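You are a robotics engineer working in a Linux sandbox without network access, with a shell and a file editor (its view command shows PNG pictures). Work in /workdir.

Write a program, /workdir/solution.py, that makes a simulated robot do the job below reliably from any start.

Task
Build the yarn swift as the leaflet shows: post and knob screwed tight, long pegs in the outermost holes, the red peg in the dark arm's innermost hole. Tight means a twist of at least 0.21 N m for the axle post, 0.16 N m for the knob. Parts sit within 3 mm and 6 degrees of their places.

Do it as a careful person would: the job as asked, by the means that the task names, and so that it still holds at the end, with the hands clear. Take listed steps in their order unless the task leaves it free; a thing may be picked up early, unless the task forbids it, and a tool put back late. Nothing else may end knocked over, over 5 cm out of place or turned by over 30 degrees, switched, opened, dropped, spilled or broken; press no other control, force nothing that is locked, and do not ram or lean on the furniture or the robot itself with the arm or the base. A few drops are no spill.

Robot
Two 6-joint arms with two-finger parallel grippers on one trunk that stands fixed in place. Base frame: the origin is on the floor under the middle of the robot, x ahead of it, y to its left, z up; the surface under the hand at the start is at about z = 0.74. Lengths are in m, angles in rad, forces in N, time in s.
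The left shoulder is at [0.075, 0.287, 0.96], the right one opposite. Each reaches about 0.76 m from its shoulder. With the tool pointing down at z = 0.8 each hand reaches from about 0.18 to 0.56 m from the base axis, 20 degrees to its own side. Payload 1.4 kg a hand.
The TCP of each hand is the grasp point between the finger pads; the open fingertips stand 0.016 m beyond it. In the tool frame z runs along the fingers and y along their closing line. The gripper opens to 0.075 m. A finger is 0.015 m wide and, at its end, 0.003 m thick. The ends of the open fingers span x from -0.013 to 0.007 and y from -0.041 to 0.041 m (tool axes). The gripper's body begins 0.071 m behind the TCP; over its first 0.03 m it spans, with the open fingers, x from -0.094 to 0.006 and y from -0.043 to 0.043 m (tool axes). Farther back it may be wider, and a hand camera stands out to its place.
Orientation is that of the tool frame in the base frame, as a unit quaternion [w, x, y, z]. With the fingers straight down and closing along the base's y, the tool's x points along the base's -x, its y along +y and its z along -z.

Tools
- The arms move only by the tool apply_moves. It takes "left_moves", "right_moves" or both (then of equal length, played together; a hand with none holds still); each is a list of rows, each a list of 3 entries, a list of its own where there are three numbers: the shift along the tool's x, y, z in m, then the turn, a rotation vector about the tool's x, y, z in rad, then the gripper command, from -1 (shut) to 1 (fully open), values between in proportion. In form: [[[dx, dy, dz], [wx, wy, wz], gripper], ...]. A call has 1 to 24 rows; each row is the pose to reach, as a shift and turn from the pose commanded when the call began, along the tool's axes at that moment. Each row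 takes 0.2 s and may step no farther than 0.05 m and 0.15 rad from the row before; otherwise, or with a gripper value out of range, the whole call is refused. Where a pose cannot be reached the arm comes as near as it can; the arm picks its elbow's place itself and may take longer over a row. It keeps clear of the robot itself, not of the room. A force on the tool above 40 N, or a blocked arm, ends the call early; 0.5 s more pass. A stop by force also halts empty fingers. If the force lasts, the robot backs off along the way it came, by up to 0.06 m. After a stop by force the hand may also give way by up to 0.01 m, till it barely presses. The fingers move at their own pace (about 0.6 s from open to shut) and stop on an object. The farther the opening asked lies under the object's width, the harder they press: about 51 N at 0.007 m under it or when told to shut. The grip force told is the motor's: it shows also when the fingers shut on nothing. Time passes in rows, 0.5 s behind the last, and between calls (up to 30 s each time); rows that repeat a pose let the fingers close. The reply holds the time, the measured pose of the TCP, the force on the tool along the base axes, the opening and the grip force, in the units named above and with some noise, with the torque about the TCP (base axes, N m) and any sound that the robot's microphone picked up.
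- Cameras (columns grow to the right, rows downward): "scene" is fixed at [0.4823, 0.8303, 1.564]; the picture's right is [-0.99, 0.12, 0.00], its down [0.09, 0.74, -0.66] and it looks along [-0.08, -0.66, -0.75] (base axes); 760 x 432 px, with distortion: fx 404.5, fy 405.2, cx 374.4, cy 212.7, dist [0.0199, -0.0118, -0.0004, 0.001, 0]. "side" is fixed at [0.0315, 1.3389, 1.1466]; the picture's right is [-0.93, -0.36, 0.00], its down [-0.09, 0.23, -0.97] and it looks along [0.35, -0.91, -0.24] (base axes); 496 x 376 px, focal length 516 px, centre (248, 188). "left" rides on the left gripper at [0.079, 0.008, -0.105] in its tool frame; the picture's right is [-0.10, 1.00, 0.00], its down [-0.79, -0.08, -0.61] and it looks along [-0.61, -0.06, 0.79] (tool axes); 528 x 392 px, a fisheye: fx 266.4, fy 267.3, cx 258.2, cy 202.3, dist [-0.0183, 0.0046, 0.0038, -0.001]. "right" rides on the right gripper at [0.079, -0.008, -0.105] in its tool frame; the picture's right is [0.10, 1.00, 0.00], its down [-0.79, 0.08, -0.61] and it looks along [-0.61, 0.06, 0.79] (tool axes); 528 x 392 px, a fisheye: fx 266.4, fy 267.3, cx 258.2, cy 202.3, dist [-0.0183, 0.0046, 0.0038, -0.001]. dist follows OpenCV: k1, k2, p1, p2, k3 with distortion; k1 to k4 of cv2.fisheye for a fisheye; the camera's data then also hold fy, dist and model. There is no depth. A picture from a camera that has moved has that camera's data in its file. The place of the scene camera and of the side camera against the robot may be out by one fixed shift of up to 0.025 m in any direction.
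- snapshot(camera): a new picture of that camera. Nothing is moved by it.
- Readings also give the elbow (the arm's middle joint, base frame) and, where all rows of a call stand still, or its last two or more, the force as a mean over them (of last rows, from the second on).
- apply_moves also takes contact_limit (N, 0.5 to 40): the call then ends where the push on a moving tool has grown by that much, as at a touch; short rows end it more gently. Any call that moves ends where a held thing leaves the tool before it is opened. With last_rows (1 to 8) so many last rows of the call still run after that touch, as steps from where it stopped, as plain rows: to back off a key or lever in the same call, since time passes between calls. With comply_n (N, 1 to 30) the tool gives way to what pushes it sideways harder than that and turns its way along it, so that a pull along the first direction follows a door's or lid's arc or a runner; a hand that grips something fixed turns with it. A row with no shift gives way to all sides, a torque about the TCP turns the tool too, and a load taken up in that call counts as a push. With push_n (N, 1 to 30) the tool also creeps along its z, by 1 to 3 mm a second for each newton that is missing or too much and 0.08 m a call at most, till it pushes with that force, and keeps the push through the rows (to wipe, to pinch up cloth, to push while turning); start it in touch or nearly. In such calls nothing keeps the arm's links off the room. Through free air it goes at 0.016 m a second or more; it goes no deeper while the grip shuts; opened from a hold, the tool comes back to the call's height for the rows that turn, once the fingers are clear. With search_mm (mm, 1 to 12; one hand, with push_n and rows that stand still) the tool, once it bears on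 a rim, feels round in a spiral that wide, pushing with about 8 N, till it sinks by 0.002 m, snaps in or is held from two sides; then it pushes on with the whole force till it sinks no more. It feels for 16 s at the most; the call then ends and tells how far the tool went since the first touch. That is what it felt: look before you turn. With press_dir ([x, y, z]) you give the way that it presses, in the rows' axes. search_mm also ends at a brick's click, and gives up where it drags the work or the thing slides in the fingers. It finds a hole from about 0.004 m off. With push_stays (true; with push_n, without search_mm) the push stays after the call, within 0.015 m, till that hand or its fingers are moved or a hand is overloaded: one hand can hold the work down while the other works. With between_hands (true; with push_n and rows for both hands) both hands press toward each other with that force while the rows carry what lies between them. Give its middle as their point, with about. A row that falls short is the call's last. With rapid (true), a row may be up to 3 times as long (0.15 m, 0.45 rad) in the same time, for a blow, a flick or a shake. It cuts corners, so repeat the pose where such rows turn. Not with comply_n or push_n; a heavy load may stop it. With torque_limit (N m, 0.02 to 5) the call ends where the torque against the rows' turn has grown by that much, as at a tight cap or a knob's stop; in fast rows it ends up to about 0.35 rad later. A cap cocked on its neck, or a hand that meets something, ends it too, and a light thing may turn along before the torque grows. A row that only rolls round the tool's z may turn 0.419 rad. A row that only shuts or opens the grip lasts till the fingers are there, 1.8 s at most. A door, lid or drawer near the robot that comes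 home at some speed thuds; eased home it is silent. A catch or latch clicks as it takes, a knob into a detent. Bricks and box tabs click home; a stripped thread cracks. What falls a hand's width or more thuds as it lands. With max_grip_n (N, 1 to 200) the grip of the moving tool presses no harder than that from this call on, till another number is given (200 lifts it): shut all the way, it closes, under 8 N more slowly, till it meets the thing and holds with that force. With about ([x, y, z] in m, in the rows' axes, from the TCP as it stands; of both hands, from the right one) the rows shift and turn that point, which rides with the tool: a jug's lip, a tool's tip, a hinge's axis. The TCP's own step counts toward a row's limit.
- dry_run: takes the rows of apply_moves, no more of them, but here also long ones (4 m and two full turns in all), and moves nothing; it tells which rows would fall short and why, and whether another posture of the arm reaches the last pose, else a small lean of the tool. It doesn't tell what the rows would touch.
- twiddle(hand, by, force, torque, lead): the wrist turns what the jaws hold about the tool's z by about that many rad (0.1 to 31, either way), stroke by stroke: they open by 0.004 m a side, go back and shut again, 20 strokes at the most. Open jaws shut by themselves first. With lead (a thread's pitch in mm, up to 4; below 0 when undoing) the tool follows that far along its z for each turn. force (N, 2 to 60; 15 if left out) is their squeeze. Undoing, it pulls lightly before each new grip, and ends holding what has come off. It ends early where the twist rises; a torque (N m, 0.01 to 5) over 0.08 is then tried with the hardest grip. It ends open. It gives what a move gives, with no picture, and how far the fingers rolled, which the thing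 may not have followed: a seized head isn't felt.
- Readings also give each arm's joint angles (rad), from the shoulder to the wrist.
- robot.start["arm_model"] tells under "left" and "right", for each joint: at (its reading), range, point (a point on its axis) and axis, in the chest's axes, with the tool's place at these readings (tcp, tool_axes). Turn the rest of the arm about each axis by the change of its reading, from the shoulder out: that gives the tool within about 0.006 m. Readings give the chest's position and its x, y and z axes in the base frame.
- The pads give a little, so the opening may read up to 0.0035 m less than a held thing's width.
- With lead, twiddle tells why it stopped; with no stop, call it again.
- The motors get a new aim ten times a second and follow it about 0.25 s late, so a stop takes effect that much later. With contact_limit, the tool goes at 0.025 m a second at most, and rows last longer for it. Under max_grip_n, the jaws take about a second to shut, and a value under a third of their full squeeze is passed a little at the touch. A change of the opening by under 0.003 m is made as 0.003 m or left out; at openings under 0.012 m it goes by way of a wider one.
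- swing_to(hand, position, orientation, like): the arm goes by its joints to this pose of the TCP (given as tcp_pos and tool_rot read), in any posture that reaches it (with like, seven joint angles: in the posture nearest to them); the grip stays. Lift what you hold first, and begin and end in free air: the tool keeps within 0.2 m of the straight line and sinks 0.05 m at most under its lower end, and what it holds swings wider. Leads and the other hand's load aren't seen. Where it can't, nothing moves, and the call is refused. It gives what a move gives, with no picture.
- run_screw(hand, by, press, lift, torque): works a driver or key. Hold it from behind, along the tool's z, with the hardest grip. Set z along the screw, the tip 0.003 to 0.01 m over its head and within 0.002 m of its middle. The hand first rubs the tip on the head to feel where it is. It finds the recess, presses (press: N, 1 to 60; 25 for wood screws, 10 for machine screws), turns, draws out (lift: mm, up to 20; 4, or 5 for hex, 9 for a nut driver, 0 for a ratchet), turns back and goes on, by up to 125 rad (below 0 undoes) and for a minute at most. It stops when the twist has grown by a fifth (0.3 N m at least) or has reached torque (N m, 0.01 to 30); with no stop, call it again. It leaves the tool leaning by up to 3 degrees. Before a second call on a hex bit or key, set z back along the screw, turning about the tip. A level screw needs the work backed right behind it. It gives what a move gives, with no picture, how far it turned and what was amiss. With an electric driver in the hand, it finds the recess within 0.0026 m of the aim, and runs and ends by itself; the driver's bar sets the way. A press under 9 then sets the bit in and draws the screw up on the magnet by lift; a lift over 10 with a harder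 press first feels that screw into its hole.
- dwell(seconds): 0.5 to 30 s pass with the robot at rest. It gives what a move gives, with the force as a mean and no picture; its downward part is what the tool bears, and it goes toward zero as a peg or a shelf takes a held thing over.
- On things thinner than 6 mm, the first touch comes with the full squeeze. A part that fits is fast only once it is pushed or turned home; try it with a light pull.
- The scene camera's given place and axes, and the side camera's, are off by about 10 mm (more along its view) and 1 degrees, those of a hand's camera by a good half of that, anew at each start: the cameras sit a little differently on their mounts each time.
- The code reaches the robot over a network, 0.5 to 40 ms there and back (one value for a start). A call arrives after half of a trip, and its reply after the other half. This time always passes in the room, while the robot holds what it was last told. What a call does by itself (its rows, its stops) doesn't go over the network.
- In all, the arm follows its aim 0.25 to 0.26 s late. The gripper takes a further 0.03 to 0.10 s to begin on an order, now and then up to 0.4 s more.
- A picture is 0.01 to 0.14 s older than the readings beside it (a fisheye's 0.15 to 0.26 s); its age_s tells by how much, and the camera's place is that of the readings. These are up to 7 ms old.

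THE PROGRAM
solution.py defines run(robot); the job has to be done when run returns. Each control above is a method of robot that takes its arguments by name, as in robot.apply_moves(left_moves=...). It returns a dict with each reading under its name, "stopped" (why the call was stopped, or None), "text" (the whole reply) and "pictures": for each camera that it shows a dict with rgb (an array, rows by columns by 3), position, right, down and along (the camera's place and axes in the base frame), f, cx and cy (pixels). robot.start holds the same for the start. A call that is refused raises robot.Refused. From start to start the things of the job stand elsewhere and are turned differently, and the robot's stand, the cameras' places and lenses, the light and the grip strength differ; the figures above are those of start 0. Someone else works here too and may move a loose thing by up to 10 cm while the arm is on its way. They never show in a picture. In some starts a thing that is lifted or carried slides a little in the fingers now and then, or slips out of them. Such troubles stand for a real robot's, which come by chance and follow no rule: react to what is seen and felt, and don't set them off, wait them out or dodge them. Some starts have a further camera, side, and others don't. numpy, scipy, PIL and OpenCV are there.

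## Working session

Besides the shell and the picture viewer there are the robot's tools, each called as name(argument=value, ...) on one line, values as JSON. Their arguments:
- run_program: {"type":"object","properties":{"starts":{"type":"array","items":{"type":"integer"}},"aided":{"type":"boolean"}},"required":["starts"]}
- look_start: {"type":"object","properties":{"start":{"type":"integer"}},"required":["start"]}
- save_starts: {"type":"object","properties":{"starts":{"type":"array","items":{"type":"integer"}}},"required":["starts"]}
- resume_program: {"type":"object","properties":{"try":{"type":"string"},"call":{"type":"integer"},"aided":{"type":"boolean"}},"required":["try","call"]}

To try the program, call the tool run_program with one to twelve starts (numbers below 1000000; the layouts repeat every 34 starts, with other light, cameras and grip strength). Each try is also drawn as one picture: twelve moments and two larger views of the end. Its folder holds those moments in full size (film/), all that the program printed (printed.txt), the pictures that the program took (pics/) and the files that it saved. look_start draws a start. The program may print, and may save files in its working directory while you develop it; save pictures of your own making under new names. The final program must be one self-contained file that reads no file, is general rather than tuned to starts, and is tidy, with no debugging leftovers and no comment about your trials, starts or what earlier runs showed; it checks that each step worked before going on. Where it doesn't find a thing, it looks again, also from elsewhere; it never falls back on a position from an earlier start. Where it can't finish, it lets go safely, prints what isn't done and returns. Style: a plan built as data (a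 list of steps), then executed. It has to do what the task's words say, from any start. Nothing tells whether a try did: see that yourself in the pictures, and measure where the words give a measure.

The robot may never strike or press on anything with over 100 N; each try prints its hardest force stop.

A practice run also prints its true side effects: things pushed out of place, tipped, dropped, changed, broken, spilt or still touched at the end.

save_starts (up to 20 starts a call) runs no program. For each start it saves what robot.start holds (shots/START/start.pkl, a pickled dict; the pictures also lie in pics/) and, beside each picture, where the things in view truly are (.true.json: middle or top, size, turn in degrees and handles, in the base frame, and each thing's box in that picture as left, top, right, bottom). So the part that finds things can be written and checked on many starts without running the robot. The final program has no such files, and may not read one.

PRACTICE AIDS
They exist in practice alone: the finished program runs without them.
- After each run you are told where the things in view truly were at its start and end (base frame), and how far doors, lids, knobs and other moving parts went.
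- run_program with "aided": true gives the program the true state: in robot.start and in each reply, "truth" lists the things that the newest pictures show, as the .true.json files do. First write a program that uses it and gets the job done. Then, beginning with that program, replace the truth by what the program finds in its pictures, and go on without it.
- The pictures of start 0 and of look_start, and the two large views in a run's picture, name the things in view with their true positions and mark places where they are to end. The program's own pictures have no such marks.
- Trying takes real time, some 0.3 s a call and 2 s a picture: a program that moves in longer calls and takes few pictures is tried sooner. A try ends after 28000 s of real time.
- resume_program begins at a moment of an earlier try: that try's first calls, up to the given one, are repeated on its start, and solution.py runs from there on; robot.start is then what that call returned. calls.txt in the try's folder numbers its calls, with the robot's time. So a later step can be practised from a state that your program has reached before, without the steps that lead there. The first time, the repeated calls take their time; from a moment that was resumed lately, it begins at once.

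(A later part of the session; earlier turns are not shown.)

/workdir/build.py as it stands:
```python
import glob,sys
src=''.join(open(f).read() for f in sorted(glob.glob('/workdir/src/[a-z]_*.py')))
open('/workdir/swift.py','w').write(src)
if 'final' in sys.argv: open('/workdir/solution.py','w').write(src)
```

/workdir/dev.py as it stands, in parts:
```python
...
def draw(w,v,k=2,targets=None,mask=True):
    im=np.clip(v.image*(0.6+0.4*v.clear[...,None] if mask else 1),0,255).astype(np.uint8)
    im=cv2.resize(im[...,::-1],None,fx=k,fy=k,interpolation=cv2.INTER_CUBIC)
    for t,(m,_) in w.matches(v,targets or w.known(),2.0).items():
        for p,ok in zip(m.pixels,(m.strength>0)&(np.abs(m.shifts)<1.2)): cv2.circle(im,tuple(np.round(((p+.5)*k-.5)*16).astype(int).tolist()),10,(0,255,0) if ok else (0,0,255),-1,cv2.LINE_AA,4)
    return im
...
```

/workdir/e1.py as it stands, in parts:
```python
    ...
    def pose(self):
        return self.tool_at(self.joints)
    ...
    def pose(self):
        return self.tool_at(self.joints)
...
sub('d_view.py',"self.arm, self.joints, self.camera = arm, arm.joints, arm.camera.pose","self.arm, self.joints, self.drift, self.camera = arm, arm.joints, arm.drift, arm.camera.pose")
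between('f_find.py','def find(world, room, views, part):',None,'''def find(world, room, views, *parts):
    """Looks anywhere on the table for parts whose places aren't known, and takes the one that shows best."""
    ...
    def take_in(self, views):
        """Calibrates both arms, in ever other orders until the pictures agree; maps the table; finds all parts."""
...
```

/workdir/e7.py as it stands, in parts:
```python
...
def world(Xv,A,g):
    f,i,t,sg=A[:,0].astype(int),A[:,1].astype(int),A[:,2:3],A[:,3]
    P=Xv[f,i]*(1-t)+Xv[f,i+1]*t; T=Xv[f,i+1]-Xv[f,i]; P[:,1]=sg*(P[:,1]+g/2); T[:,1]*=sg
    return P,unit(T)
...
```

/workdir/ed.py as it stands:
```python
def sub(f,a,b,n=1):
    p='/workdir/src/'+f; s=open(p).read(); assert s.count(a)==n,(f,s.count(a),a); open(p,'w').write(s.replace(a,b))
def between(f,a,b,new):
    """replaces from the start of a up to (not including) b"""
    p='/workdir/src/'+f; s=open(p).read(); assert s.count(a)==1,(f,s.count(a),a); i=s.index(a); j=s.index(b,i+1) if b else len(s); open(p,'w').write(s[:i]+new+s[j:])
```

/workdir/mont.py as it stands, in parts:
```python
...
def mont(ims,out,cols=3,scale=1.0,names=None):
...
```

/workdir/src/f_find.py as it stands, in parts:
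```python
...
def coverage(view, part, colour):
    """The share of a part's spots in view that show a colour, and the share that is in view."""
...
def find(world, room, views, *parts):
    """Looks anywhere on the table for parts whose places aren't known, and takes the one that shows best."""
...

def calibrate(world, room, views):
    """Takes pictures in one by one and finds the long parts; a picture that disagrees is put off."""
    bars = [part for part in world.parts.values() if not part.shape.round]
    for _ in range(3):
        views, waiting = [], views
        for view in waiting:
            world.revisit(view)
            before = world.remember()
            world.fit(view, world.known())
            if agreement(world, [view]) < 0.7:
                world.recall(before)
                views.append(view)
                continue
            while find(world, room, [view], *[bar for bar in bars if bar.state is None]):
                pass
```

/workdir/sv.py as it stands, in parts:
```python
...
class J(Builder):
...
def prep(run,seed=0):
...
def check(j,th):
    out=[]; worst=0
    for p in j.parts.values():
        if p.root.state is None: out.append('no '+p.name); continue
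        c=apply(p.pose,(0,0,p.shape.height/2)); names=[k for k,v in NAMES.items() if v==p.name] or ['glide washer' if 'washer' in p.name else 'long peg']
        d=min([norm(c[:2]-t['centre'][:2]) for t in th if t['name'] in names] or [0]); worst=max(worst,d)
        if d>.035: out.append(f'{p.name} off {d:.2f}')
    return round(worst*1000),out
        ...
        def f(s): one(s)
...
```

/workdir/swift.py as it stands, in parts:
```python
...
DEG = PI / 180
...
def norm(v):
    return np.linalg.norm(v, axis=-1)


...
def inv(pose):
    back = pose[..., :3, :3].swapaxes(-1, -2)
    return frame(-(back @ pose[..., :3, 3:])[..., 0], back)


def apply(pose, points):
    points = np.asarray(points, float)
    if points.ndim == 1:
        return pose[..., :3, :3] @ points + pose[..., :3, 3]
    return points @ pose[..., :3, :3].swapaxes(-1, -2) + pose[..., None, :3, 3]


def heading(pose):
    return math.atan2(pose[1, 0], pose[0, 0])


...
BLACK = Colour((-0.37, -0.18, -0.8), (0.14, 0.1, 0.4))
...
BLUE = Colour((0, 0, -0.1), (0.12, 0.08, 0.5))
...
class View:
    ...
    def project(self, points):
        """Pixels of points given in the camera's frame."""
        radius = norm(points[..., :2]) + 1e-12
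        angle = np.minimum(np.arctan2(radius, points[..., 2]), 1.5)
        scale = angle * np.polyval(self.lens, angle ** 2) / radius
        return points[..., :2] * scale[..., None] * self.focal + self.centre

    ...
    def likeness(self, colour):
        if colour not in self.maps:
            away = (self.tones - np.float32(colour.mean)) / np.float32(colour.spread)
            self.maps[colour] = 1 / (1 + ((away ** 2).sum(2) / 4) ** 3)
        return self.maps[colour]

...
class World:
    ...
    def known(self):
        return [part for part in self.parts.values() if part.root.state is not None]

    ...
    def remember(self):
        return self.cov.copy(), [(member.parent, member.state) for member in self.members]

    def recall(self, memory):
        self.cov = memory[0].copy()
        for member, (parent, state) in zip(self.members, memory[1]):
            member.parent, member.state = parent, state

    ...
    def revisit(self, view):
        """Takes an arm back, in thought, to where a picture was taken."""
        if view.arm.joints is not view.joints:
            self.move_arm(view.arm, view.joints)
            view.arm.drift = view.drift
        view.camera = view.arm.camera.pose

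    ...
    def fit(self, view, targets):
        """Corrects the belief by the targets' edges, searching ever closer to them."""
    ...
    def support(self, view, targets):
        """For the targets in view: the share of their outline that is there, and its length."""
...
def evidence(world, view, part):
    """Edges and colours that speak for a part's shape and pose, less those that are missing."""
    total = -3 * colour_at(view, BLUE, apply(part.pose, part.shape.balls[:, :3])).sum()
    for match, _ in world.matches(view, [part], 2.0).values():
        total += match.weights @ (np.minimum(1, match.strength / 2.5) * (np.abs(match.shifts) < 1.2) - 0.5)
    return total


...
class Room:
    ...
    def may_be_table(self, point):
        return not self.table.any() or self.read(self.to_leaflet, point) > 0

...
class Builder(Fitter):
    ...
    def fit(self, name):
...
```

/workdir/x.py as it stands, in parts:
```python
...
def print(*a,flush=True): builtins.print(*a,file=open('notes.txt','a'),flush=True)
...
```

```bash
cd /workdir; cat src/e_world.py; cat src/g_space.py
```

```text
# ---------------------------------------------------------------- what is believed to be where

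def spread(shift, turn):
    """Six standard deviations from those of the shift in mm and the turn in degrees."""
    return np.r_[np.broadcast_to(shift, 3) * MM, np.broadcast_to(turn, 3) * DEG]


ANYWHERE = spread(30, 20)
ON_TABLE = spread((np.inf, np.inf, 0.1), (0.05, 0.05, np.inf))
# What all edges of a part in one picture may be off by together.
PICTURE_BIAS = np.diag(spread(0.15, 0.06) ** 2)


class Arm:
    """An arm's readings, and the errors that lie between them and its true pose."""
    # Rows: stand (shift, turn); then by joint: zero, give under torque, backlash, passing slack.
    USUAL = np.array([spread(0, (0, -0.75, 0)), np.zeros(6), DEG * np.array([0, 0.06, 0.05, 0.4, 0.7, 0]),
                      DEG * np.array([-0.11, -0.03, -0.03, 0, 0, 0]), np.zeros(6)])
    DOUBT = np.array([spread(10, 0.35), spread(6, 2.8), DEG * np.array([0, 0.03, 0.04, 0.3, 0.4, 0]),
                      spread(0.8, 0.04), spread(1.2, 0.13)])

    def __init__(self, name):
        self.name, self.side = name, SIDES[name]
        self.parent, self.state = None, self.USUAL
        self.joints, self.drift = None, np.zeros(6)
        self.gap, self.table_tone, self.camera = FULL_GAP, None, None

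    def correct(self, step):
        self.state = self.state + step.reshape(5, 6)

    def stand(self):
        pivot = frame((0.06, 0.3 * self.side, 0.9))
        return nudge(pivot, self.state[0]) @ inv(pivot)

    def true_joints(self, joints):
        _, zero, give, backlash, slack = self.state
        return joints + zero + give * gravity_torques(self.side, joints) + backlash * self.drift + slack

    def tool_at(self, joints):
        return self.stand() @ forward(self.side, self.true_joints(joints))[0]

    def joints_for(self, tools):
        """Joint readings that put the true tool at these frames, and the stretch it takes."""
        joints, stretch = backward(self.side, inv(self.stand()) @ tools)
        return 2 * joints - self.true_joints(joints), stretch

    def bearing_down(self, tools, force):
        """The poses to aim at so that the soft joints press straight down at these frames."""
        joints = self.joints_for(tools)[0]
        frames, points, ways = forward(self.side, joints)
        torques = (ways * np.cross(frames[..., None, :3, 3] - points, -force * Z)).sum(-1)
        return self.tool_at(joints + torques / JOINT_STIFFNESS)

    def give_under(self, force):
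        """How far a force shifts the tool beyond what the joints' readings tell."""
        slopes = joint_jacobian(self.side, self.joints)[:3]
        return slopes @ (self.USUAL[2] * (force @ slopes))

    @property
    def pose(self):
        return self.tool_at(self.joints)

    def jacobian(self, size):
        by_joint = joint_jacobian(self.side, self.true_joints(self.joints))
        matrix = np.zeros((6, size))
        matrix[:, self.span] = np.hstack([
            carry((0.06, 0.3 * self.side, 0.9), self.pose[:3, 3]), by_joint,
            by_joint * gravity_torques(self.side, self.joints), by_joint * self.drift, by_joint])
        return matrix

    def balls(self, joints=None, gap=None):
        """Balls that fill the hand and then the links, for one posture or many."""
        joints = self.joints if joints is None else joints
        tools, points, _ = forward(self.side, self.true_joints(joints))
        hand = hand_balls(self.gap if gap is None else gap)
        centres = np.concatenate([apply(tools, hand[:, :3]), along_links(points, LINK_BALLS)], -2)
        radii = np.r_[hand[:, 3], [radius for _, _, radius in LINK_BALLS]]
        return np.concatenate([apply(self.stand(), centres), 0 * centres[..., :1] + radii[:, None]], -1)


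class Body:
    """A part or a camera. Its state is its pose in its parent: an arm, a part or the room."""

    def __init__(self, name, shape=None, parent=None, local=None):
        self.name, self.shape, self.parent, self.state = name, shape, parent, local
        self.last_seen, self.grasp, self.in_doubt = frame((0.45, 0, TABLE)), None, False

    @property
    def local(self):
        return self.state

    @property
    def pose(self):
        if self.state is None:
            raise Trouble(f"the {self.name} has moved")
        return self.parent.pose @ self.state if self.parent else self.state

    @property
    def root(self):
        return self.parent.root if isinstance(self.parent, Body) and self.parent.shape else self

    @property
    def mover(self):
        """The part with which this one moves: its root, or the dark arm that turns on the post."""
        return self if self.root is self or self.shape is DARK_ARM else self.parent.mover

    def rides_on(self, other):
        return self is other or self.root is not self and self.parent.rides_on(other)

    def correct(self, step):
        if self.state is not None:
            self.state = nudge(self.state, step)

    def jacobian(self, size):
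        matrix = np.zeros((6, size))
        matrix[:, self.span] = np.eye(6)
        if self.parent is None:
            return matrix
        outer = self.parent.pose
        return both(outer) @ matrix + carry(outer[:3, 3], apply(outer, self.state[:3, 3])) @ self.parent.jacobian(size)


class World:
    """A Kalman filter over both arms, their cameras and all parts."""

    def __init__(self, shapes):
        self.arms = {name: Arm(name) for name in SIDES}
        self.parts = {name: Body(name, shape) for name, shape in shapes.items()}
        self.members, self.cov, self.random = [], np.zeros((0, 0)), np.random.default_rng(0)
        for arm in self.arms.values():
            arm.camera = Body("camera", parent=arm, local=MOUNTS[arm.side])
            self.enrol(arm, Arm.DOUBT.ravel())
            self.enrol(arm.camera, spread((4, 4, 5.5), 0.4))
        for part in self.parts.values():
            self.enrol(part, ANYWHERE)

    def enrol(self, member, doubt):
        member.span = slice(len(self.cov), len(self.cov) + len(doubt))
        self.members.append(member)
        self.cov = linalg.block_diag(self.cov, np.diag(doubt ** 2))

    def known(self):
        return [part for part in self.parts.values() if part.root.state is not None]

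    def other(self, arm):
        return next(other for other in self.arms.values() if other is not arm)

    def held_by(self, arm):
        return next((part for part in self.parts.values() if part.parent is arm), None)

    def remember(self):
        return self.cov.copy(), [(member.parent, member.state) for member in self.members]

    def recall(self, memory):
        self.cov = memory[0].copy()
        for member, (parent, state) in zip(self.members, memory[1]):
            member.parent, member.state = parent, state

    @contextmanager
    def supposing(self, part, local):
        """For planning: the belief with a part at another pose in its parent."""
        state, part.state = part.state, local
        yield
        part.state = state

    def correct(self, step):
        for member in self.members:
            member.correct(step[member.span])

    def move_arm(self, arm, joints):
        """Takes new joint readings; the slack seen at the old ones fades with the way gone."""
        change = joints - (joints if arm.joints is None else arm.joints)
        arm.joints, arm.drift = joints, np.clip(arm.drift + change / 0.003, -1, 1)
        kept = np.exp(-np.abs(change) / 0.15 - norm(change) / 1.5 - 0.01)
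        slack = np.arange(arm.span.stop - 6, arm.span.stop)
        arm.state = arm.state * np.r_[np.ones((4, 6)), [kept]]
        self.cov[slack] *= kept[:, None]
        self.cov[:, slack] *= kept
        self.cov[slack, slack] += Arm.DOUBT[4] ** 2 * (1 - kept ** 2)

    def revisit(self, view):
        """Takes an arm back, in thought, to where a picture was taken."""
        if view.arm.joints is not view.joints:
            self.move_arm(view.arm, view.joints)
            view.arm.drift = view.drift
        view.camera = view.arm.camera.pose

    def forget(self, part):
        if part.root.state is not None:
            part.last_seen = part.pose
        part.parent = part.state = None

    def put(self, part, parent, local, doubt):
        """Forgets what was known of a part and starts from a new guess."""
        part.parent, part.state = parent, local
        self.cov[part.span] = self.cov[:, part.span] = 0
        self.loosen(part, doubt)

    def loosen(self, part, doubt):
        self.cov[part.span, part.span] += np.diag(doubt ** 2)

    def attach(self, part, parent):
        """Lets a part ride on another parent from where it is now."""
        size, pose = len(self.cov), part.pose
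        change, rows = np.eye(size), part.jacobian(size)
        if parent is not None:
            rows = both(parent.pose).T @ (rows - carry(parent.pose[:3, 3], pose[:3, 3]) @ parent.jacobian(size))
            pose = inv(parent.pose) @ pose
        change[part.span] = rows
        part.parent, part.state, self.cov = parent, pose, change @ self.cov @ change.T

    def pin(self, part, local, doubt):
        """Takes it as measured that a part has this pose in its parent, where doubt is finite."""
        used = np.isfinite(doubt)
        index = np.arange(part.span.start, part.span.stop)[used]
        gain = self.cov[:, index] @ np.linalg.inv(self.cov[np.ix_(index, index)] + np.diag(doubt[used] ** 2))
        self.correct(gain @ offset(part.local, local)[used])
        self.cov = self.cov - gain @ self.cov[index]

    def against(self, part, other):
        """Jacobian of a part's twist against another member, in the room's axes."""
        size = len(self.cov)
        return part.jacobian(size) - carry(other.pose[:3, 3], part.pose[:3, 3]) @ other.jacobian(size)

    def matches(self, view, targets, limit):
        screens = [([SHELF], frame())] + [(part.shape.solids, inv(part.pose)) for part in self.known()]
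        found = {}
        for target in targets:
            link = self.against(target, view.arm.camera)
            shape, hiding = (view.fingers, []) if target is view.arm else (target.shape, screens)
            match = view.match(shape, target.pose, hiding, link @ self.cov @ link.T, limit)
            if match:
                found[target] = match, link
        return found

    def rough_fit(self, view, found):
        """Searches at random for the best step in those ways in which the doubt spans pixels."""
        links = np.vstack([link for _, link in found.values()])
        values, vectors = np.linalg.eigh(links @ self.cov @ links.T)
        steps = self.cov @ links.T @ vectors[:, values > 1e-10] / np.sqrt(values[values > 1e-10])
        effects = [match.rows @ link @ steps / math.sqrt(len(match.rows)) for match, link in found.values()]
        _, sizes, ways = np.linalg.svd(np.vstack(effects), full_matrices=False)
        steps = steps @ ways[sizes > min(1.0, sizes[0] / 2)][:10].T
        mean, scatter = np.zeros(steps.shape[1]), 1.5 * np.eye(steps.shape[1])
        for blur in (6, 4, 3, 2):
            draws = self.random.multivariate_normal(mean, scatter, 1200)
            scores = sum(view.contrast(match, draws @ (link @ steps).T, blur) for match, link in found.values())
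            best = draws[np.argsort(0.25 * (draws ** 2).sum(1) - scores)[:25]]
            mean, scatter = best[:10].mean(0), np.cov(best.T) + 0.02 * scatter
        return steps @ mean

    def fit(self, view, targets):
        """Corrects the belief by the targets' edges, searching ever closer to them."""
        total, limit, final = np.zeros(len(self.cov)), 7.0, None
        found = self.matches(view, targets, 10.0)
        if any(np.median(match.reach) > 7 for match, _ in found.values()):
            total = self.rough_fit(view, found)
            self.correct(total)
        while found := self.matches(view, targets, limit):
            links = np.vstack([link for _, link in found.values()])
            shared, start = self.cov @ links.T, total
            for _ in range(3):
                terms = [self.weigh(match, link @ (total - start)) for match, link in found.values()]
                weight = linalg.block_diag(*[term[0] for term in terms])
                blend = np.linalg.inv(np.eye(len(links)) + weight @ links @ shared)
                total = shared @ blend @ (np.concatenate([term[1] for term in terms]) + weight @ links @ total)
            self.correct(total - start)
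            final = shared @ blend @ weight @ shared.T
            if limit <= 2:
                break
            limit = max(2.0, 0.7 * max(match.reach.max() for match, _ in found.values()))
        if final is not None:
            self.cov = self.cov - (final + final.T) / 2
        view.camera = view.arm.camera.pose

    @staticmethod
    def weigh(match, twist):
        """Information in a match about the twist, and its pull, with outliers toned down."""
        misses = match.shifts - match.rows @ twist
        scale = np.maximum(0.8, match.reach / 2.5)
        weights = match.weights * (match.strength > 0) / (1 + (misses / scale) ** 2) ** 2 / scale ** 2
        information = match.rows.T @ (match.rows * weights[:, None])
        soften = np.linalg.inv(np.eye(6) + information @ PICTURE_BIAS)
        return soften @ information, soften @ match.rows.T @ (weights * misses)

    def support(self, view, targets):
        """For the targets in view: the share of their outline that is there, and its length."""
        shares = {}
        for target, (match, _) in self.matches(view, targets, 2.0).items():
            hit = (match.strength > 0) & (np.abs(match.shifts) < 1.2)
            ways = unit(match.rows[:, :3]) * np.sqrt(match.weights * match.outline)[:, None]
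            weakest = linalg.eigvalsh(ways[hit].T @ ways[hit] + 1.5 * np.eye(3), ways.T @ ways + 1.5 * np.eye(3))[0]
            length = (ways ** 2).sum()
            shares[target] = min((ways[hit] ** 2).sum() / (length + 1e-9), 1.3 * weakest), length
        return shares


# ---------------------------------------------------------------- free space and paths

FINGERS = 2 * len(FINGER_BALLS)
TRANSIT_MARGIN = 0.025
# How far the corners of the gripper's body stand out of its balls.
BODY_CORNERS = 6 * MM
# How far the leaflet leans back, at least, for its height.
LEAFLET_SLOPE = 0.4
# The robot keeps its hands, as it reads them, this far from its shelf.
SHELF_GUARD = 0.016
# How far the hand goes for a radian of each joint, roughly.
JOINT_REACH = np.array([0.5, 0.5, 0.4, 0.25, 0.25, 0.2])


class Room:
    """Where the table's top was seen. What lies beyond it counts as wall or leaflet."""

    def __init__(self):
        self.table = np.zeros(GRID.shape[:2], bool)
        self.map_edges()

    def add(self, view):
        blue, = from_above(view, 0, view.likeness(BLUE))
        self.table |= ndimage.binary_opening(blue > 0.5, iterations=2)

    def map_edges(self, parts=()):
        table = self.table.copy()
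        for part in parts:
            for solid in part.shape.solids:
                table |= distance_to(apply(inv(part.pose), GRID + 0.008 * Z), solid) < 0.012
        table = ndimage.binary_fill_holes(ndimage.binary_closing(table, iterations=4))
        x, y = GRID[..., 0], GRID[..., 1]
        near = (x < 0.5) & (y > -0.38) & (y < 0.58) | (x < 0.32) & (y > -0.42) & (y < 0.7)
        hull = cv2.convexHull(cv2.findNonZero(np.uint8(table | near)))
        self.inland, self.to_leaflet, self.to_wall = (
            CELL * ndimage.distance_transform_edt(area)
            for area in (table, table | near, cv2.fillPoly(np.uint8(0 * near), [hull], 1)))

    def may_be_table(self, point):
        return not self.table.any() or self.read(self.to_leaflet, point) > 0

    def around(self, points):
        foot = points - LEAFLET_SLOPE * np.clip(points[..., 2:] - TABLE, 0, 0.3) * X
        return np.minimum(self.read(self.to_wall, points), self.read(self.to_leaflet, foot))

    @staticmethod
    def read(distances, points):
        cells = ((points[..., :2] - GRID[0, 0, :2]) / CELL).round().astype(int)
        cells = np.clip(cells, 0, np.subtract(distances.shape, 1))
        return distances[cells[..., 0], cells[..., 1]]


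class Space:
    """All that an arm and its load have to keep clear of."""

    def __init__(self, room, parts, postures=()):
        self.room, self.things = room, [(part.shape, part.pose) for part in parts]
        self.arm_balls = {arm.side: arm.balls(joints) for arm, joints in postures}

    def around(self, balls, enough=0.06):
        """Distance of each ball from the parts, the robot's trunk and the room."""
        centres, radii = balls[..., :3], balls[..., 3]
        distance = np.min([distance_to(centres, SHELF), distance_to(centres, MAST), self.room.around(centres)], 0)
        for shape, pose in self.things:
            local = apply(inv(pose), centres)
            near = distance_to(local, shape.bounds) < np.minimum(distance, radii + enough)
            for solid in shape.solids if near.any() else ():
                distance[near] = np.minimum(distance[near], distance_to(local[near], solid))
        return np.minimum(distance - radii, enough)

    def clearance(self, arm, joints, gap=None, load=None, grazing=0.0):
        """Least distance to anything, for each posture. The fingers may graze the table."""
        balls = arm.balls(joints, gap)
        moving, own, hand = balls[:, :-4], balls[:, -4:], balls[:, :-len(LINK_BALLS)]
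        if load:
            held = apply(arm.tool_at(joints) @ load.local, load.shape.balls[:, :3])
            held = np.concatenate([held, 0 * held[..., :1] + load.shape.balls[:, 3:]], -1)
            moving, hand = np.concatenate([moving, held], 1), np.concatenate([hand, held], 1)
        height = moving[..., 2] - moving[..., 3] - TABLE
        height[:, :FINGERS] += grazing * (height[:, :FINGERS] > -1.5 * MM)
        around = self.around(moving)
        around[:, :FINGERS] += grazing / 10
        around[:, FINGERS:FINGERS + len(BODY_BALLS)] -= BODY_CORNERS
        least = [np.minimum(around, height).min(1), apart(hand, own)]
        as_read = apply(forward(arm.side, joints)[0], hand_balls(arm.gap if gap is None else gap)[:, :3])
        least.append((distance_to(as_read, SHELF) - balls[:, :as_read.shape[1], 3]).min(1) - SHELF_GUARD)
        least.append(apart(moving, self.arm_balls[-arm.side][None]) - 0.012)
        return np.min(least, 0)


def apart(balls, others):
    here, there = balls[..., :3], others[..., :3]
    squares = (here ** 2).sum(2)[..., None] + (there ** 2).sum(2)[:, None] - 2 * here @ there.swapaxes(1, 2)
    return (np.sqrt(np.abs(squares)) - balls[:, :, None, 3] - others[:, None, :, 3]).min((1, 2))


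def freedom(joints, stretch):
    """The angle that is left to the nearest joint limit or to an elbow too straight to feel with."""
    limits = np.minimum(joints - LOWEST, HIGHEST - joints).min(-1)
    elbow = (np.arccos(np.clip(stretch, -1, 1)) - 0.2) / 2.5
    return np.minimum(np.minimum(limits, elbow), 2.5 - joints[..., 2])


def through(postures, spacing=0.012):
    legs = [np.linspace(a, b, 2 + int(norm((b - a) * JOINT_REACH) / spacing))[1:]
            for a, b in zip(postures, postures[1:])]
    return np.concatenate([postures[:1]] + legs)


def find_path(space, arm, goal, gap, load, random):
    """Postures from the present one to the goal: straight, over the top, or by a detour."""
    ends = np.array([arm.joints, goal])
    at_ends = space.clearance(arm, ends, gap, load) - 2 * MM

    def raised(heights):
        joints = arm.joints_for(shifted(arm.tool_at(ends), np.outer(heights, Z)))[0]
        return np.clip(joints, LOWEST + [0.03, 0.03, 0.5, 0.03, 0.03, 0.03], HIGHEST - 0.03)

    def detour(scatter):
        tops = raised(random.uniform(0, 0.16, 2))
        middle = tops[0] + random.uniform(0, 1, 6) * (tops[1] - tops[0])
        middle += random.normal(0, scatter, 6) * [1, 0.7, 0.7, 0.3, 0.2, 2]
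        return np.array([ends[0], tops[0], np.clip(middle, LOWEST + 0.03, HIGHEST - 0.03), tops[1], ends[1]])

    def routes():
        yield ends
        for height in (0.03, 0.06, 0.1, 0.14):
            yield np.insert(ends, 1, raised([height, height]), 0)
        yield from sorted(map(detour, np.linspace(0.1, 0.6, 500)),
                          key=lambda route: norm(np.diff(route, axis=0) * JOINT_REACH).sum())

    best = (-np.inf, None)
    for route in routes():
        path = through(route)
        gone = np.r_[0, np.cumsum(norm(np.diff(path, axis=0) * JOINT_REACH))]
        margin = np.minimum(at_ends[0] + 0.15 * gone, at_ends[1] + 0.15 * (gone[-1] - gone))
        margin = np.minimum(margin, TRANSIT_MARGIN)
        spare = (space.clearance(arm, path[::3], gap, load) - margin[::3]).min()
        if spare > best[0] and path[:, 2].max() < max(2.5, ends[:, 2].max() + 0.01):
            clearance = space.clearance(arm, path, gap, load)
            spare = (clearance - margin).min()
            if spare >= 0:
                return path
            if spare > best[0] and clearance.min() > min(0.008, at_ends.min()):
                best = spare, path
    if best[1] is None:
        raise Trouble(f"no free way for the {arm.name} arm")
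    return best[1]
```

```bash
cd /workdir; export OMP_NUM_THREADS=1; cat > t18.py <<'E'
from sv import *
def stats(run):
    j,views,th=prep(run,0); j.take_in(views); w=j.world; out=[]
    for i,v in enumerate(views):
        w.revisit(v); w.fit(v,w.known())
        for p,(s,l) in w.support(v,w.known()).items():
            if not p.shape.round: out.append((i,p.name,round(float(s),2),int(l),int(evidence(w,v,p))))
    return run,out
if __name__=='__main__':
    from multiprocessing import Pool
    for run,out in Pool(2).map(stats,['032_start13','032_start12','032_start43','032_start36']):
        print(run)
        for n in ("holder","light arm","dark arm","base","foot"): print('  ',n,[(i,s,l,e) for i,m,s,l,e in out if m==n and l>30])
E
python3 t18.py
```

```text
032_start13
   holder [(0, 0.99, 53, 37), (1, 1.0, 39, 26), (2, 0.99, 77, 52), (3, 1.0, 31, 20), (6, 1.0, 34, 23), (7, 0.5, 69, 19), (8, 0.99, 77, 40), (9, 0.98, 71, 54), (10, 0.45, 53, 12), (11, 0.99, 105, 78)]
   light arm [(0, 0.99, 68, 57), (3, 0.99, 113, 92), (4, 0.79, 154, 116), (5, 0.82, 129, 99), (6, 0.89, 79, 53), (7, 0.94, 70, 42), (9, 0.92, 63, 39)]
   dark arm [(0, 0.81, 95, 64), (3, 0.89, 89, 71), (4, 0.83, 116, 88), (5, 0.98, 176, 104), (6, 0.98, 175, 109), (7, 0.97, 93, 67), (9, 0.98, 96, 74)]
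   base [(0, 0.95, 69, 47), (1, 0.99, 103, 79), (2, 0.98, 129, 95), (3, 0.98, 126, 94), (4, 0.98, 42, 27), (6, 0.98, 106, 80), (7, 0.96, 45, 33), (8, 0.95, 67, 45), (9, 0.97, 122, 85), (10, 0.95, 68, 47)]
   foot [(0, 1.0, 94, 72), (1, 1.0, 104, 77), (2, 0.99, 139, 99), (3, 1.0, 34, 24), (6, 1.0, 65, 46), (7, 0.95, 65, 46), (8, 0.89, 151, 78), (9, 0.72, 103, 43), (10, 0.99, 63, 45), (11, 0.57, 89, 30)]
032_start12
   holder [(0, 0.89, 79, 44), (1, 1.0, 48, 29), (2, 0.99, 103, 60), (6, 1.0, 33, 18), (7, 0.57, 95, 55), (8, 1.0, 148, 106), (9, 1.0, 49, 24), (10, 0.95, 32, 16), (11, 1.0, 109, 54)]
   light arm []
   dark arm [(0, 0.81, 111, 84), (3, 1.0, 75, 63), (4, 1.0, 121, 76), (5, 0.98, 207, 164), (6, 0.98, 89, 62), (9, 0.97, 104, 76)]
   base [(0, 0.99, 114, 85), (1, 0.93, 129, 76), (2, 0.87, 108, 63), (6, 0.76, 121, 62), (7, 0.98, 82, 60), (9, 0.78, 115, 65)]
   foot [(0, 0.62, 160, 57), (1, 0.64, 103, 41), (5, 1.0, 42, 33), (6, 1.0, 120, 93), (8, 0.95, 73, 52), (9, 0.67, 88, 35)]
032_start43
   holder [(0, 0.97, 80, 48), (1, 1.0, 79, 53), (2, 0.99, 64, 41), (6, 0.97, 55, 34), (7, 0.94, 113, 72), (8, 0.52, 125, 27)]
   light arm [(0, 0.99, 137, 111), (3, 0.99, 34, 31), (4, 0.93, 105, 78), (5, 0.95, 153, 125), (9, 0.95, 89, 62)]
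   dark arm [(0, 0.89, 143, 110), (3, 1.0, 37, 34), (4, 1.0, 71, 41), (5, 0.97, 210, 174), (8, 0.99, 59, 51), (9, 0.96, 94, 72)]
   base [(0, 1.0, 117, 87), (1, 1.0, 71, 46), (2, 0.99, 64, 35), (3, 0.99, 72, 48), (4, 0.99, 79, 53), (5, 1.0, 58, 43), (6, 0.99, 157, 116), (7, 1.0, 60, 36), (9, 0.73, 86, 41)]
   foot [(0, 0.95, 121, 78), (1, 0.93, 144, 88), (2, 1.0, 51, 32), (6, 0.47, 96, 52), (7, 0.94, 104, 71), (8, 0.94, 113, 72), (9, 0.99, 90, 66)]
032_start36
   holder [(0, 0.99, 60, 41), (1, 0.97, 52, 36), (2, 0.96, 82, 55), (7, 0.93, 99, 68), (10, 0.98, 33, 15), (11, 0.92, 112, 72)]
   light arm [(3, 0.66, 87, 42), (4, 0.66, 123, 62), (5, 0.99, 156, 97), (6, 1.0, 83, 55), (7, 0.87, 62, 37), (9, 0.93, 75, 55)]
   dark arm [(0, 0.92, 165, 121), (2, 1.0, 63, 54), (3, 1.0, 67, 36), (4, 1.0, 71, 63), (5, 0.87, 39, 32), (6, 0.99, 197, 156), (7, 1.0, 90, 68), (8, 1.0, 40, 32), (9, 0.97, 121, 96)]
   base [(0, 0.99, 97, 73), (1, 0.77, 164, 85), (2, 1.0, 92, 73), (3, 0.98, 74, 58), (6, 0.98, 144, 101), (7, 0.97, 92, 68), (8, 0.96, 59, 41), (9, 0.95, 120, 89)]
   foot [(0, 0.99, 79, 61), (1, 0.99, 75, 56), (2, 0.99, 131, 94), (3, 1.0, 43, 31), (6, 0.99, 59, 43), (8, 0.63, 134, 52), (9, 1.0, 108, 81), (10, 0.89, 86, 48), (11, 1.0, 133, 73)]
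```

```bash
cd /workdir; export OMP_NUM_THREADS=1; cat > e14.py <<'E'
from ed import *
sub('f_find.py','''def calibrate(world, room, views):
    """Takes pictures in one by one and finds the long parts; a picture that disagrees is put off."""
    bars = [part for part in world.parts.values() if not part.shape.round]
''','''def find_plain_bar(world, room, view):
    """Finds one more of the long parts, if a picture shows it beyond doubt."""
    before = world.remember()
    bars = [part for part in world.parts.values() if not part.shape.round and part.state is None]
    find(world, room, [view], *bars)
    for share, length in world.support(view, [bar for bar in bars if bar.state is not None]).values():
        if share > 0.85 and length > 70:
            return True
    world.recall(before)
    return False


def calibrate(world, room, views):
    """Takes pictures in one by one and finds the long parts; a picture that disagrees is put off."""
''')
sub('f_find.py','''            while find(world, room, [view], *[bar for bar in bars if bar.state is None]):
''','''            while find_plain_bar(world, room, view):
''')
E
python3 e14.py; python3 build.py; cat > t19.py <<'E'
from sv import *
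run,_,seed=sys.argv[1].partition(':'); j,views,th=prep(run,int(seed or 0)); w=j.world
ot=swift.try_guess; og=swift.guesses; ofm=J.find_missing; on=[0]
want=sys.argv[2:]
def tg(world,vs,part,st,fp):
    r=ot(world,vs,part,st,fp)
    if on[0] and part.name in want: print('   try',part.name,np.round(fp[:2,3],3),np.round(part.pose[:2,3],3),r[0],round(r[1],1),[(views.index(v),np.round((world.revisit(v),world.support(v,[part]).get(part,0))[1],2).tolist(),round(float(coverage(v,part,part.shape.colour)[0]),2)) for v in vs])
    return r
def g(vs,shape,st,n):
    r=og(vs,shape,st,n)
    if on[0] and shape in [w.parts[n].shape for n in want]: print('guesses',[(np.round(f[:2,3],3).tolist(),round(heading(f)/DEG),bool(j.room.may_be_table(f[:3,3]))) for f in r])
    return r
def fm(s,v): on[0]=1; ofm(s,v); on[0]=0
swift.try_guess=tg; swift.guesses=g; J.find_missing=fm
j.take_in(views); print(j.notes,check(j,th)); print([(t['name'],np.round(t['centre'][:2],3).tolist()) for t in th])
ims=[]
for v in views: w.revisit(v); ims.append(draw(w,v,1))
mont(ims,'v/a.png',4,.95)
E
python3 t19.py 032_start12 'light arm' & python3 t19.py 032_start13 knob > /tmp/o13; wait; cat /tmp/o13
```

```text
guesses [([0.56, 0.595], 15, True), ([0.39, 0.47], 0, True), ([0.78, 0.65], 15, True), ([0.38, -0.51], 180, False)]
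   try light arm [0.56  0.595] [0.554 0.589] False 260.3 [(4, [0.43, 163.24], 0.94), (5, [0.56, 131.66], 0.97), (3, [0.98, 95.16], 0.97)]
   try light arm [0.39 0.47] [0.389 0.468] False 263.3 [(5, [0.93, 200.03], 0.12), (4, [0.94, 114.19], 0.01), (9, [0.93, 102.57], 0.14)]
   try light arm [0.78 0.65] [0.77 0.64] False -100.6 [(4, [0.47, 92.76], 0.48), (3, [0.49, 92.15], 0.52), (5, [0.55, 82.69], 0.49)]
[([np.float64(0.86), np.float64(0.89)], 0)] (16, ['no light arm'])
[('swift base', [0.406, 0.161]), ('cross foot', [0.256, 0.232]), ('glide washer', [0.612, 0.01]), ('glide washer', [0.581, 0.142]), ('dark arm', [0.404, 0.462]), ('light arm', [0.57, 0.584]), ('long peg', [0.34, -0.165]), ('long peg', [0.395, -0.171]), ('long peg', [0.449, -0.178]), ('long peg', [0.504, -0.184]), ('short peg', [0.285, -0.159]), ('axle post', [0.413, -0.084]), ('knob', [0.286, 0.041]), ('peg holder', [0.395, -0.171]), ('leaflet', [0.74, 0.268])]
guesses [([0.11, 0.31], 0, True), ([0.12, 0.36], 0, True), ([0.04, 0.355], 0, True), ([0.32, 0.005], 0, True), ([0.5, -0.325], 0, True), ([0.115, 0.44], 0, True)]
   try knob [0.11 0.31] [0.11 0.31] False -0.4 [(1, 0, 0.9), (8, 0, 0.94), (3, 0, 0.0)]
   try knob [0.12 0.36] [0.12 0.36] False -0.1 [(5, 0, 0.93), (3, 0, 0.0), (0, 0, 0.0)]
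   try knob [0.04  0.355] [0.04  0.355] False -0.6 [(5, 0, 0.94), (0, 0, 0.0), (3, 0, 0.0)]
   try knob [0.32  0.005] [0.319 0.003] False -17.1 [(9, [0.66, 17.98], 0.03), (2, [0.26, 17.48], 0.14), (8, [0.71, 14.96], 0.05)]
   try knob [ 0.5   -0.325] [ 0.498 -0.325] False -7.2 [(11, [0.68, 14.62], 0.07), (7, [0.35, 13.4], 0.07), (10, [0.64, 15.0], 0.25)]
   try knob [0.115 0.44 ] [0.115 0.44 ] False -0.2 [(5, 0, 0.93), (4, 0, 0.0), (3, 0, 0.0)]
[([np.float64(0.36), np.float64(0.81)], 1), ([np.float64(0.96), np.float64(0.87)], 0)] (13, ['no knob'])
[('swift base', [0.561, 0.154]), ('cross foot', [0.432, -0.082]), ('glide washer', [0.509, -0.333]), ('glide washer', [0.33, 0.003]), ('dark arm', [0.511, 0.386]), ('light arm', [0.61, 0.52]), ('long peg', [0.485, -0.209]), ('long peg', [0.54, -0.209]), ('long peg', [0.595, -0.209]), ('long peg', [0.65, -0.209]), ('short peg', [0.43, -0.209]), ('axle post', [0.365, 0.094]), ('knob', [0.686, -0.117]), ('peg holder', [0.54, -0.209])]
```

```bash
cd /workdir; export OMP_NUM_THREADS=1; cat > t20.py <<'E'
from sv import *
import pickle
run=sys.argv[1]; j,views,th=prep(run,0); w=j.world; j.take_in(views)
t=[t for t in th if t['name']=='knob'][0]; c=np.array(t['centre']); ims=[]
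for i,v in enumerate(views):
    w.revisit(v); px=v.project(apply(inv(v.camera),c[None]))[0].round().astype(int)
    if 20<px[0]<508 and 20<px[1]<372:
        sl=np.s_[px[1]-20:px[1]+20,px[0]-20:px[0]+20]
        a=np.clip(v.image[sl],0,255).astype(np.uint8)[...,::-1]
        row=[a]+[cv2.cvtColor((255*x[sl]).astype(np.uint8),cv2.COLOR_GRAY2BGR) for x in (v.likeness(BLACK),v.likeness(BLUE),v.clear)]
        ims.append(cv2.resize(np.vstack(row),None,fx=4,fy=4,interpolation=0))
        T=v.tones[sl].reshape(-1,3); k=np.argsort(T[:,2])[:60]; print(i,px,round(norm(c-v.camera[:3,3]),2),np.round(np.median(T[k],0),2),np.round(np.median(T,0),2))
cv2.imwrite('v/a.png',np.hstack(ims))
E
python3 t20.py 032_start13
```

```text
0 [138 287] 0.76 [-0.41 -0.2  -1.12] [-0.4  -0.19 -1.03]
1 [463 180] 0.61 [-0.19 -0.1  -1.22] [ 0.01  0.   -0.11]
2 [254 182] 0.58 [-0.19 -0.09 -1.26] [ 0.01  0.   -0.1 ]
3 [ 73 143] 0.64 [-0.18 -0.09 -1.18] [ 0.01  0.   -0.06]
6 [279 253] 0.74 [-0.2  -0.11 -1.04] [ 0.    0.   -0.01]
7 [296 304] 0.63 [-0.16 -0.07 -1.12] [0.01 0.   0.04]
8 [31 91] 0.52 [-0.14 -0.06 -1.23] [ 0.01  0.   -0.  ]
9 [165 130] 0.48 [-0.13 -0.07 -1.13] [0.01 0.01 0.12]
10 [335 113] 0.48 [-0.13 -0.08 -1.2 ] [0.01 0.   0.1 ]
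11 [434 157] 0.52 [-0.12 -0.06 -1.17] [0.02 0.01 0.05]
```

View /workdir/v/a.png

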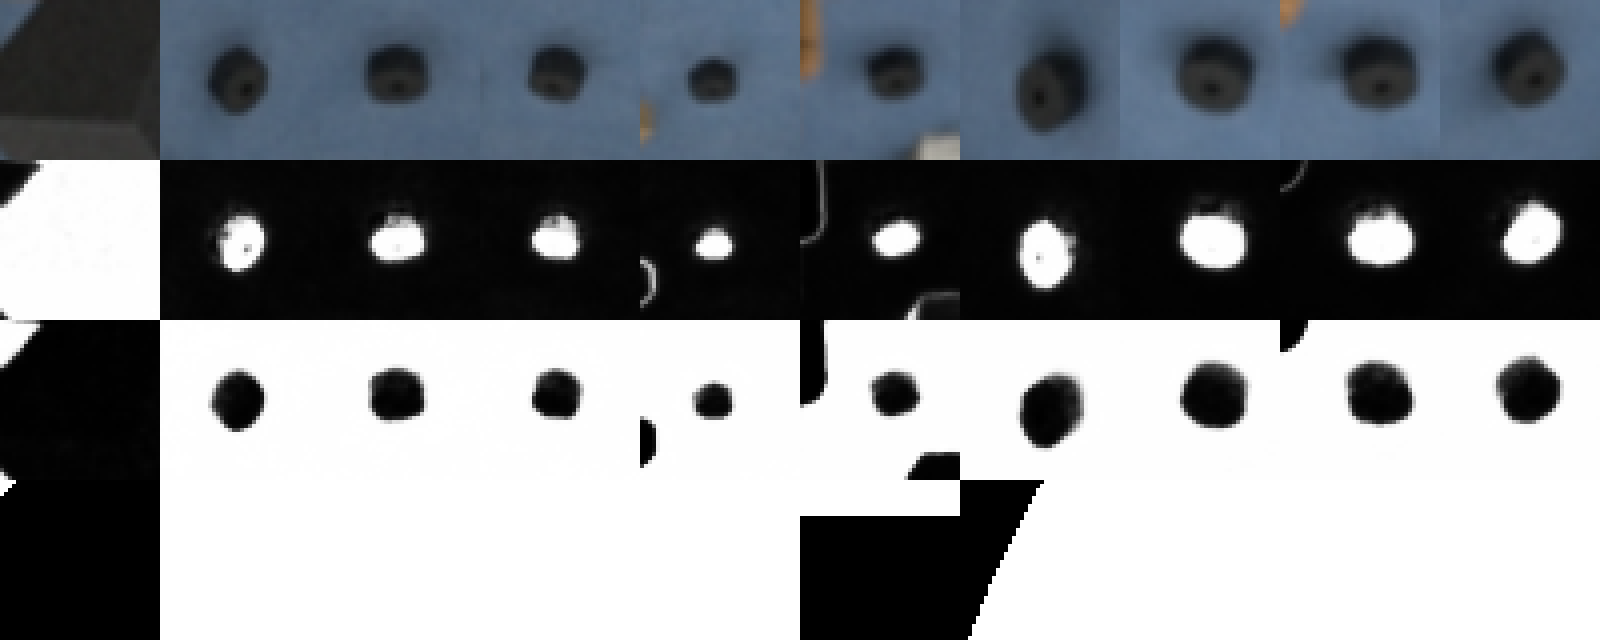

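```bash
cd /workdir; export OMP_NUM_THREADS=1; grep -n "SHELF =\|MAST =\|^TABLE\|def outward" -A1 src/*.py | head -20; cat > t21.py <<'E'
from sv import *
run,_,seed=sys.argv[1].partition(':'); j,views,th=prep(run,int(seed or 0)); w=j.world
ot=swift.try_guess; ofm=J.find_missing; on=[0]; ims=[]
def tg(world,vs,part,st,fp):
    r=ot(world,vs,part,st,fp)
    if on[0] and part.name==sys.argv[2] and not ims:
        for v in vs: world.revisit(v); ims.append(draw(world,v,1))
    return r
def fm(s,v): on[0]=1; ofm(s,v); on[0]=0
swift.try_guess=tg; J.find_missing=fm
j.take_in(views); mont(ims,'v/a.png',3,1.2)
E
python3 t21.py 032_start12 'light arm'
```

```text
src/a_geom.py:29:TABLE = 0.74
src/a_geom.py-30-by_score = itemgetter(0)
--
src/a_geom.py:135:def outward(step, count):
src/a_geom.py-136-    """Multiples of a step on both sides of zero, the smallest first."""
--
src/b_arm.py:13:SHELF = np.array([-0.04, 0, 0.8275, 0.2, 0.45, 0.0275, 0])
src/b_arm.py:14:MAST = np.array([-0.05, 0, 1.3, 0.11, 0.11, 0.6, 0])
src/b_arm.py-15-MOUNTS = {
```

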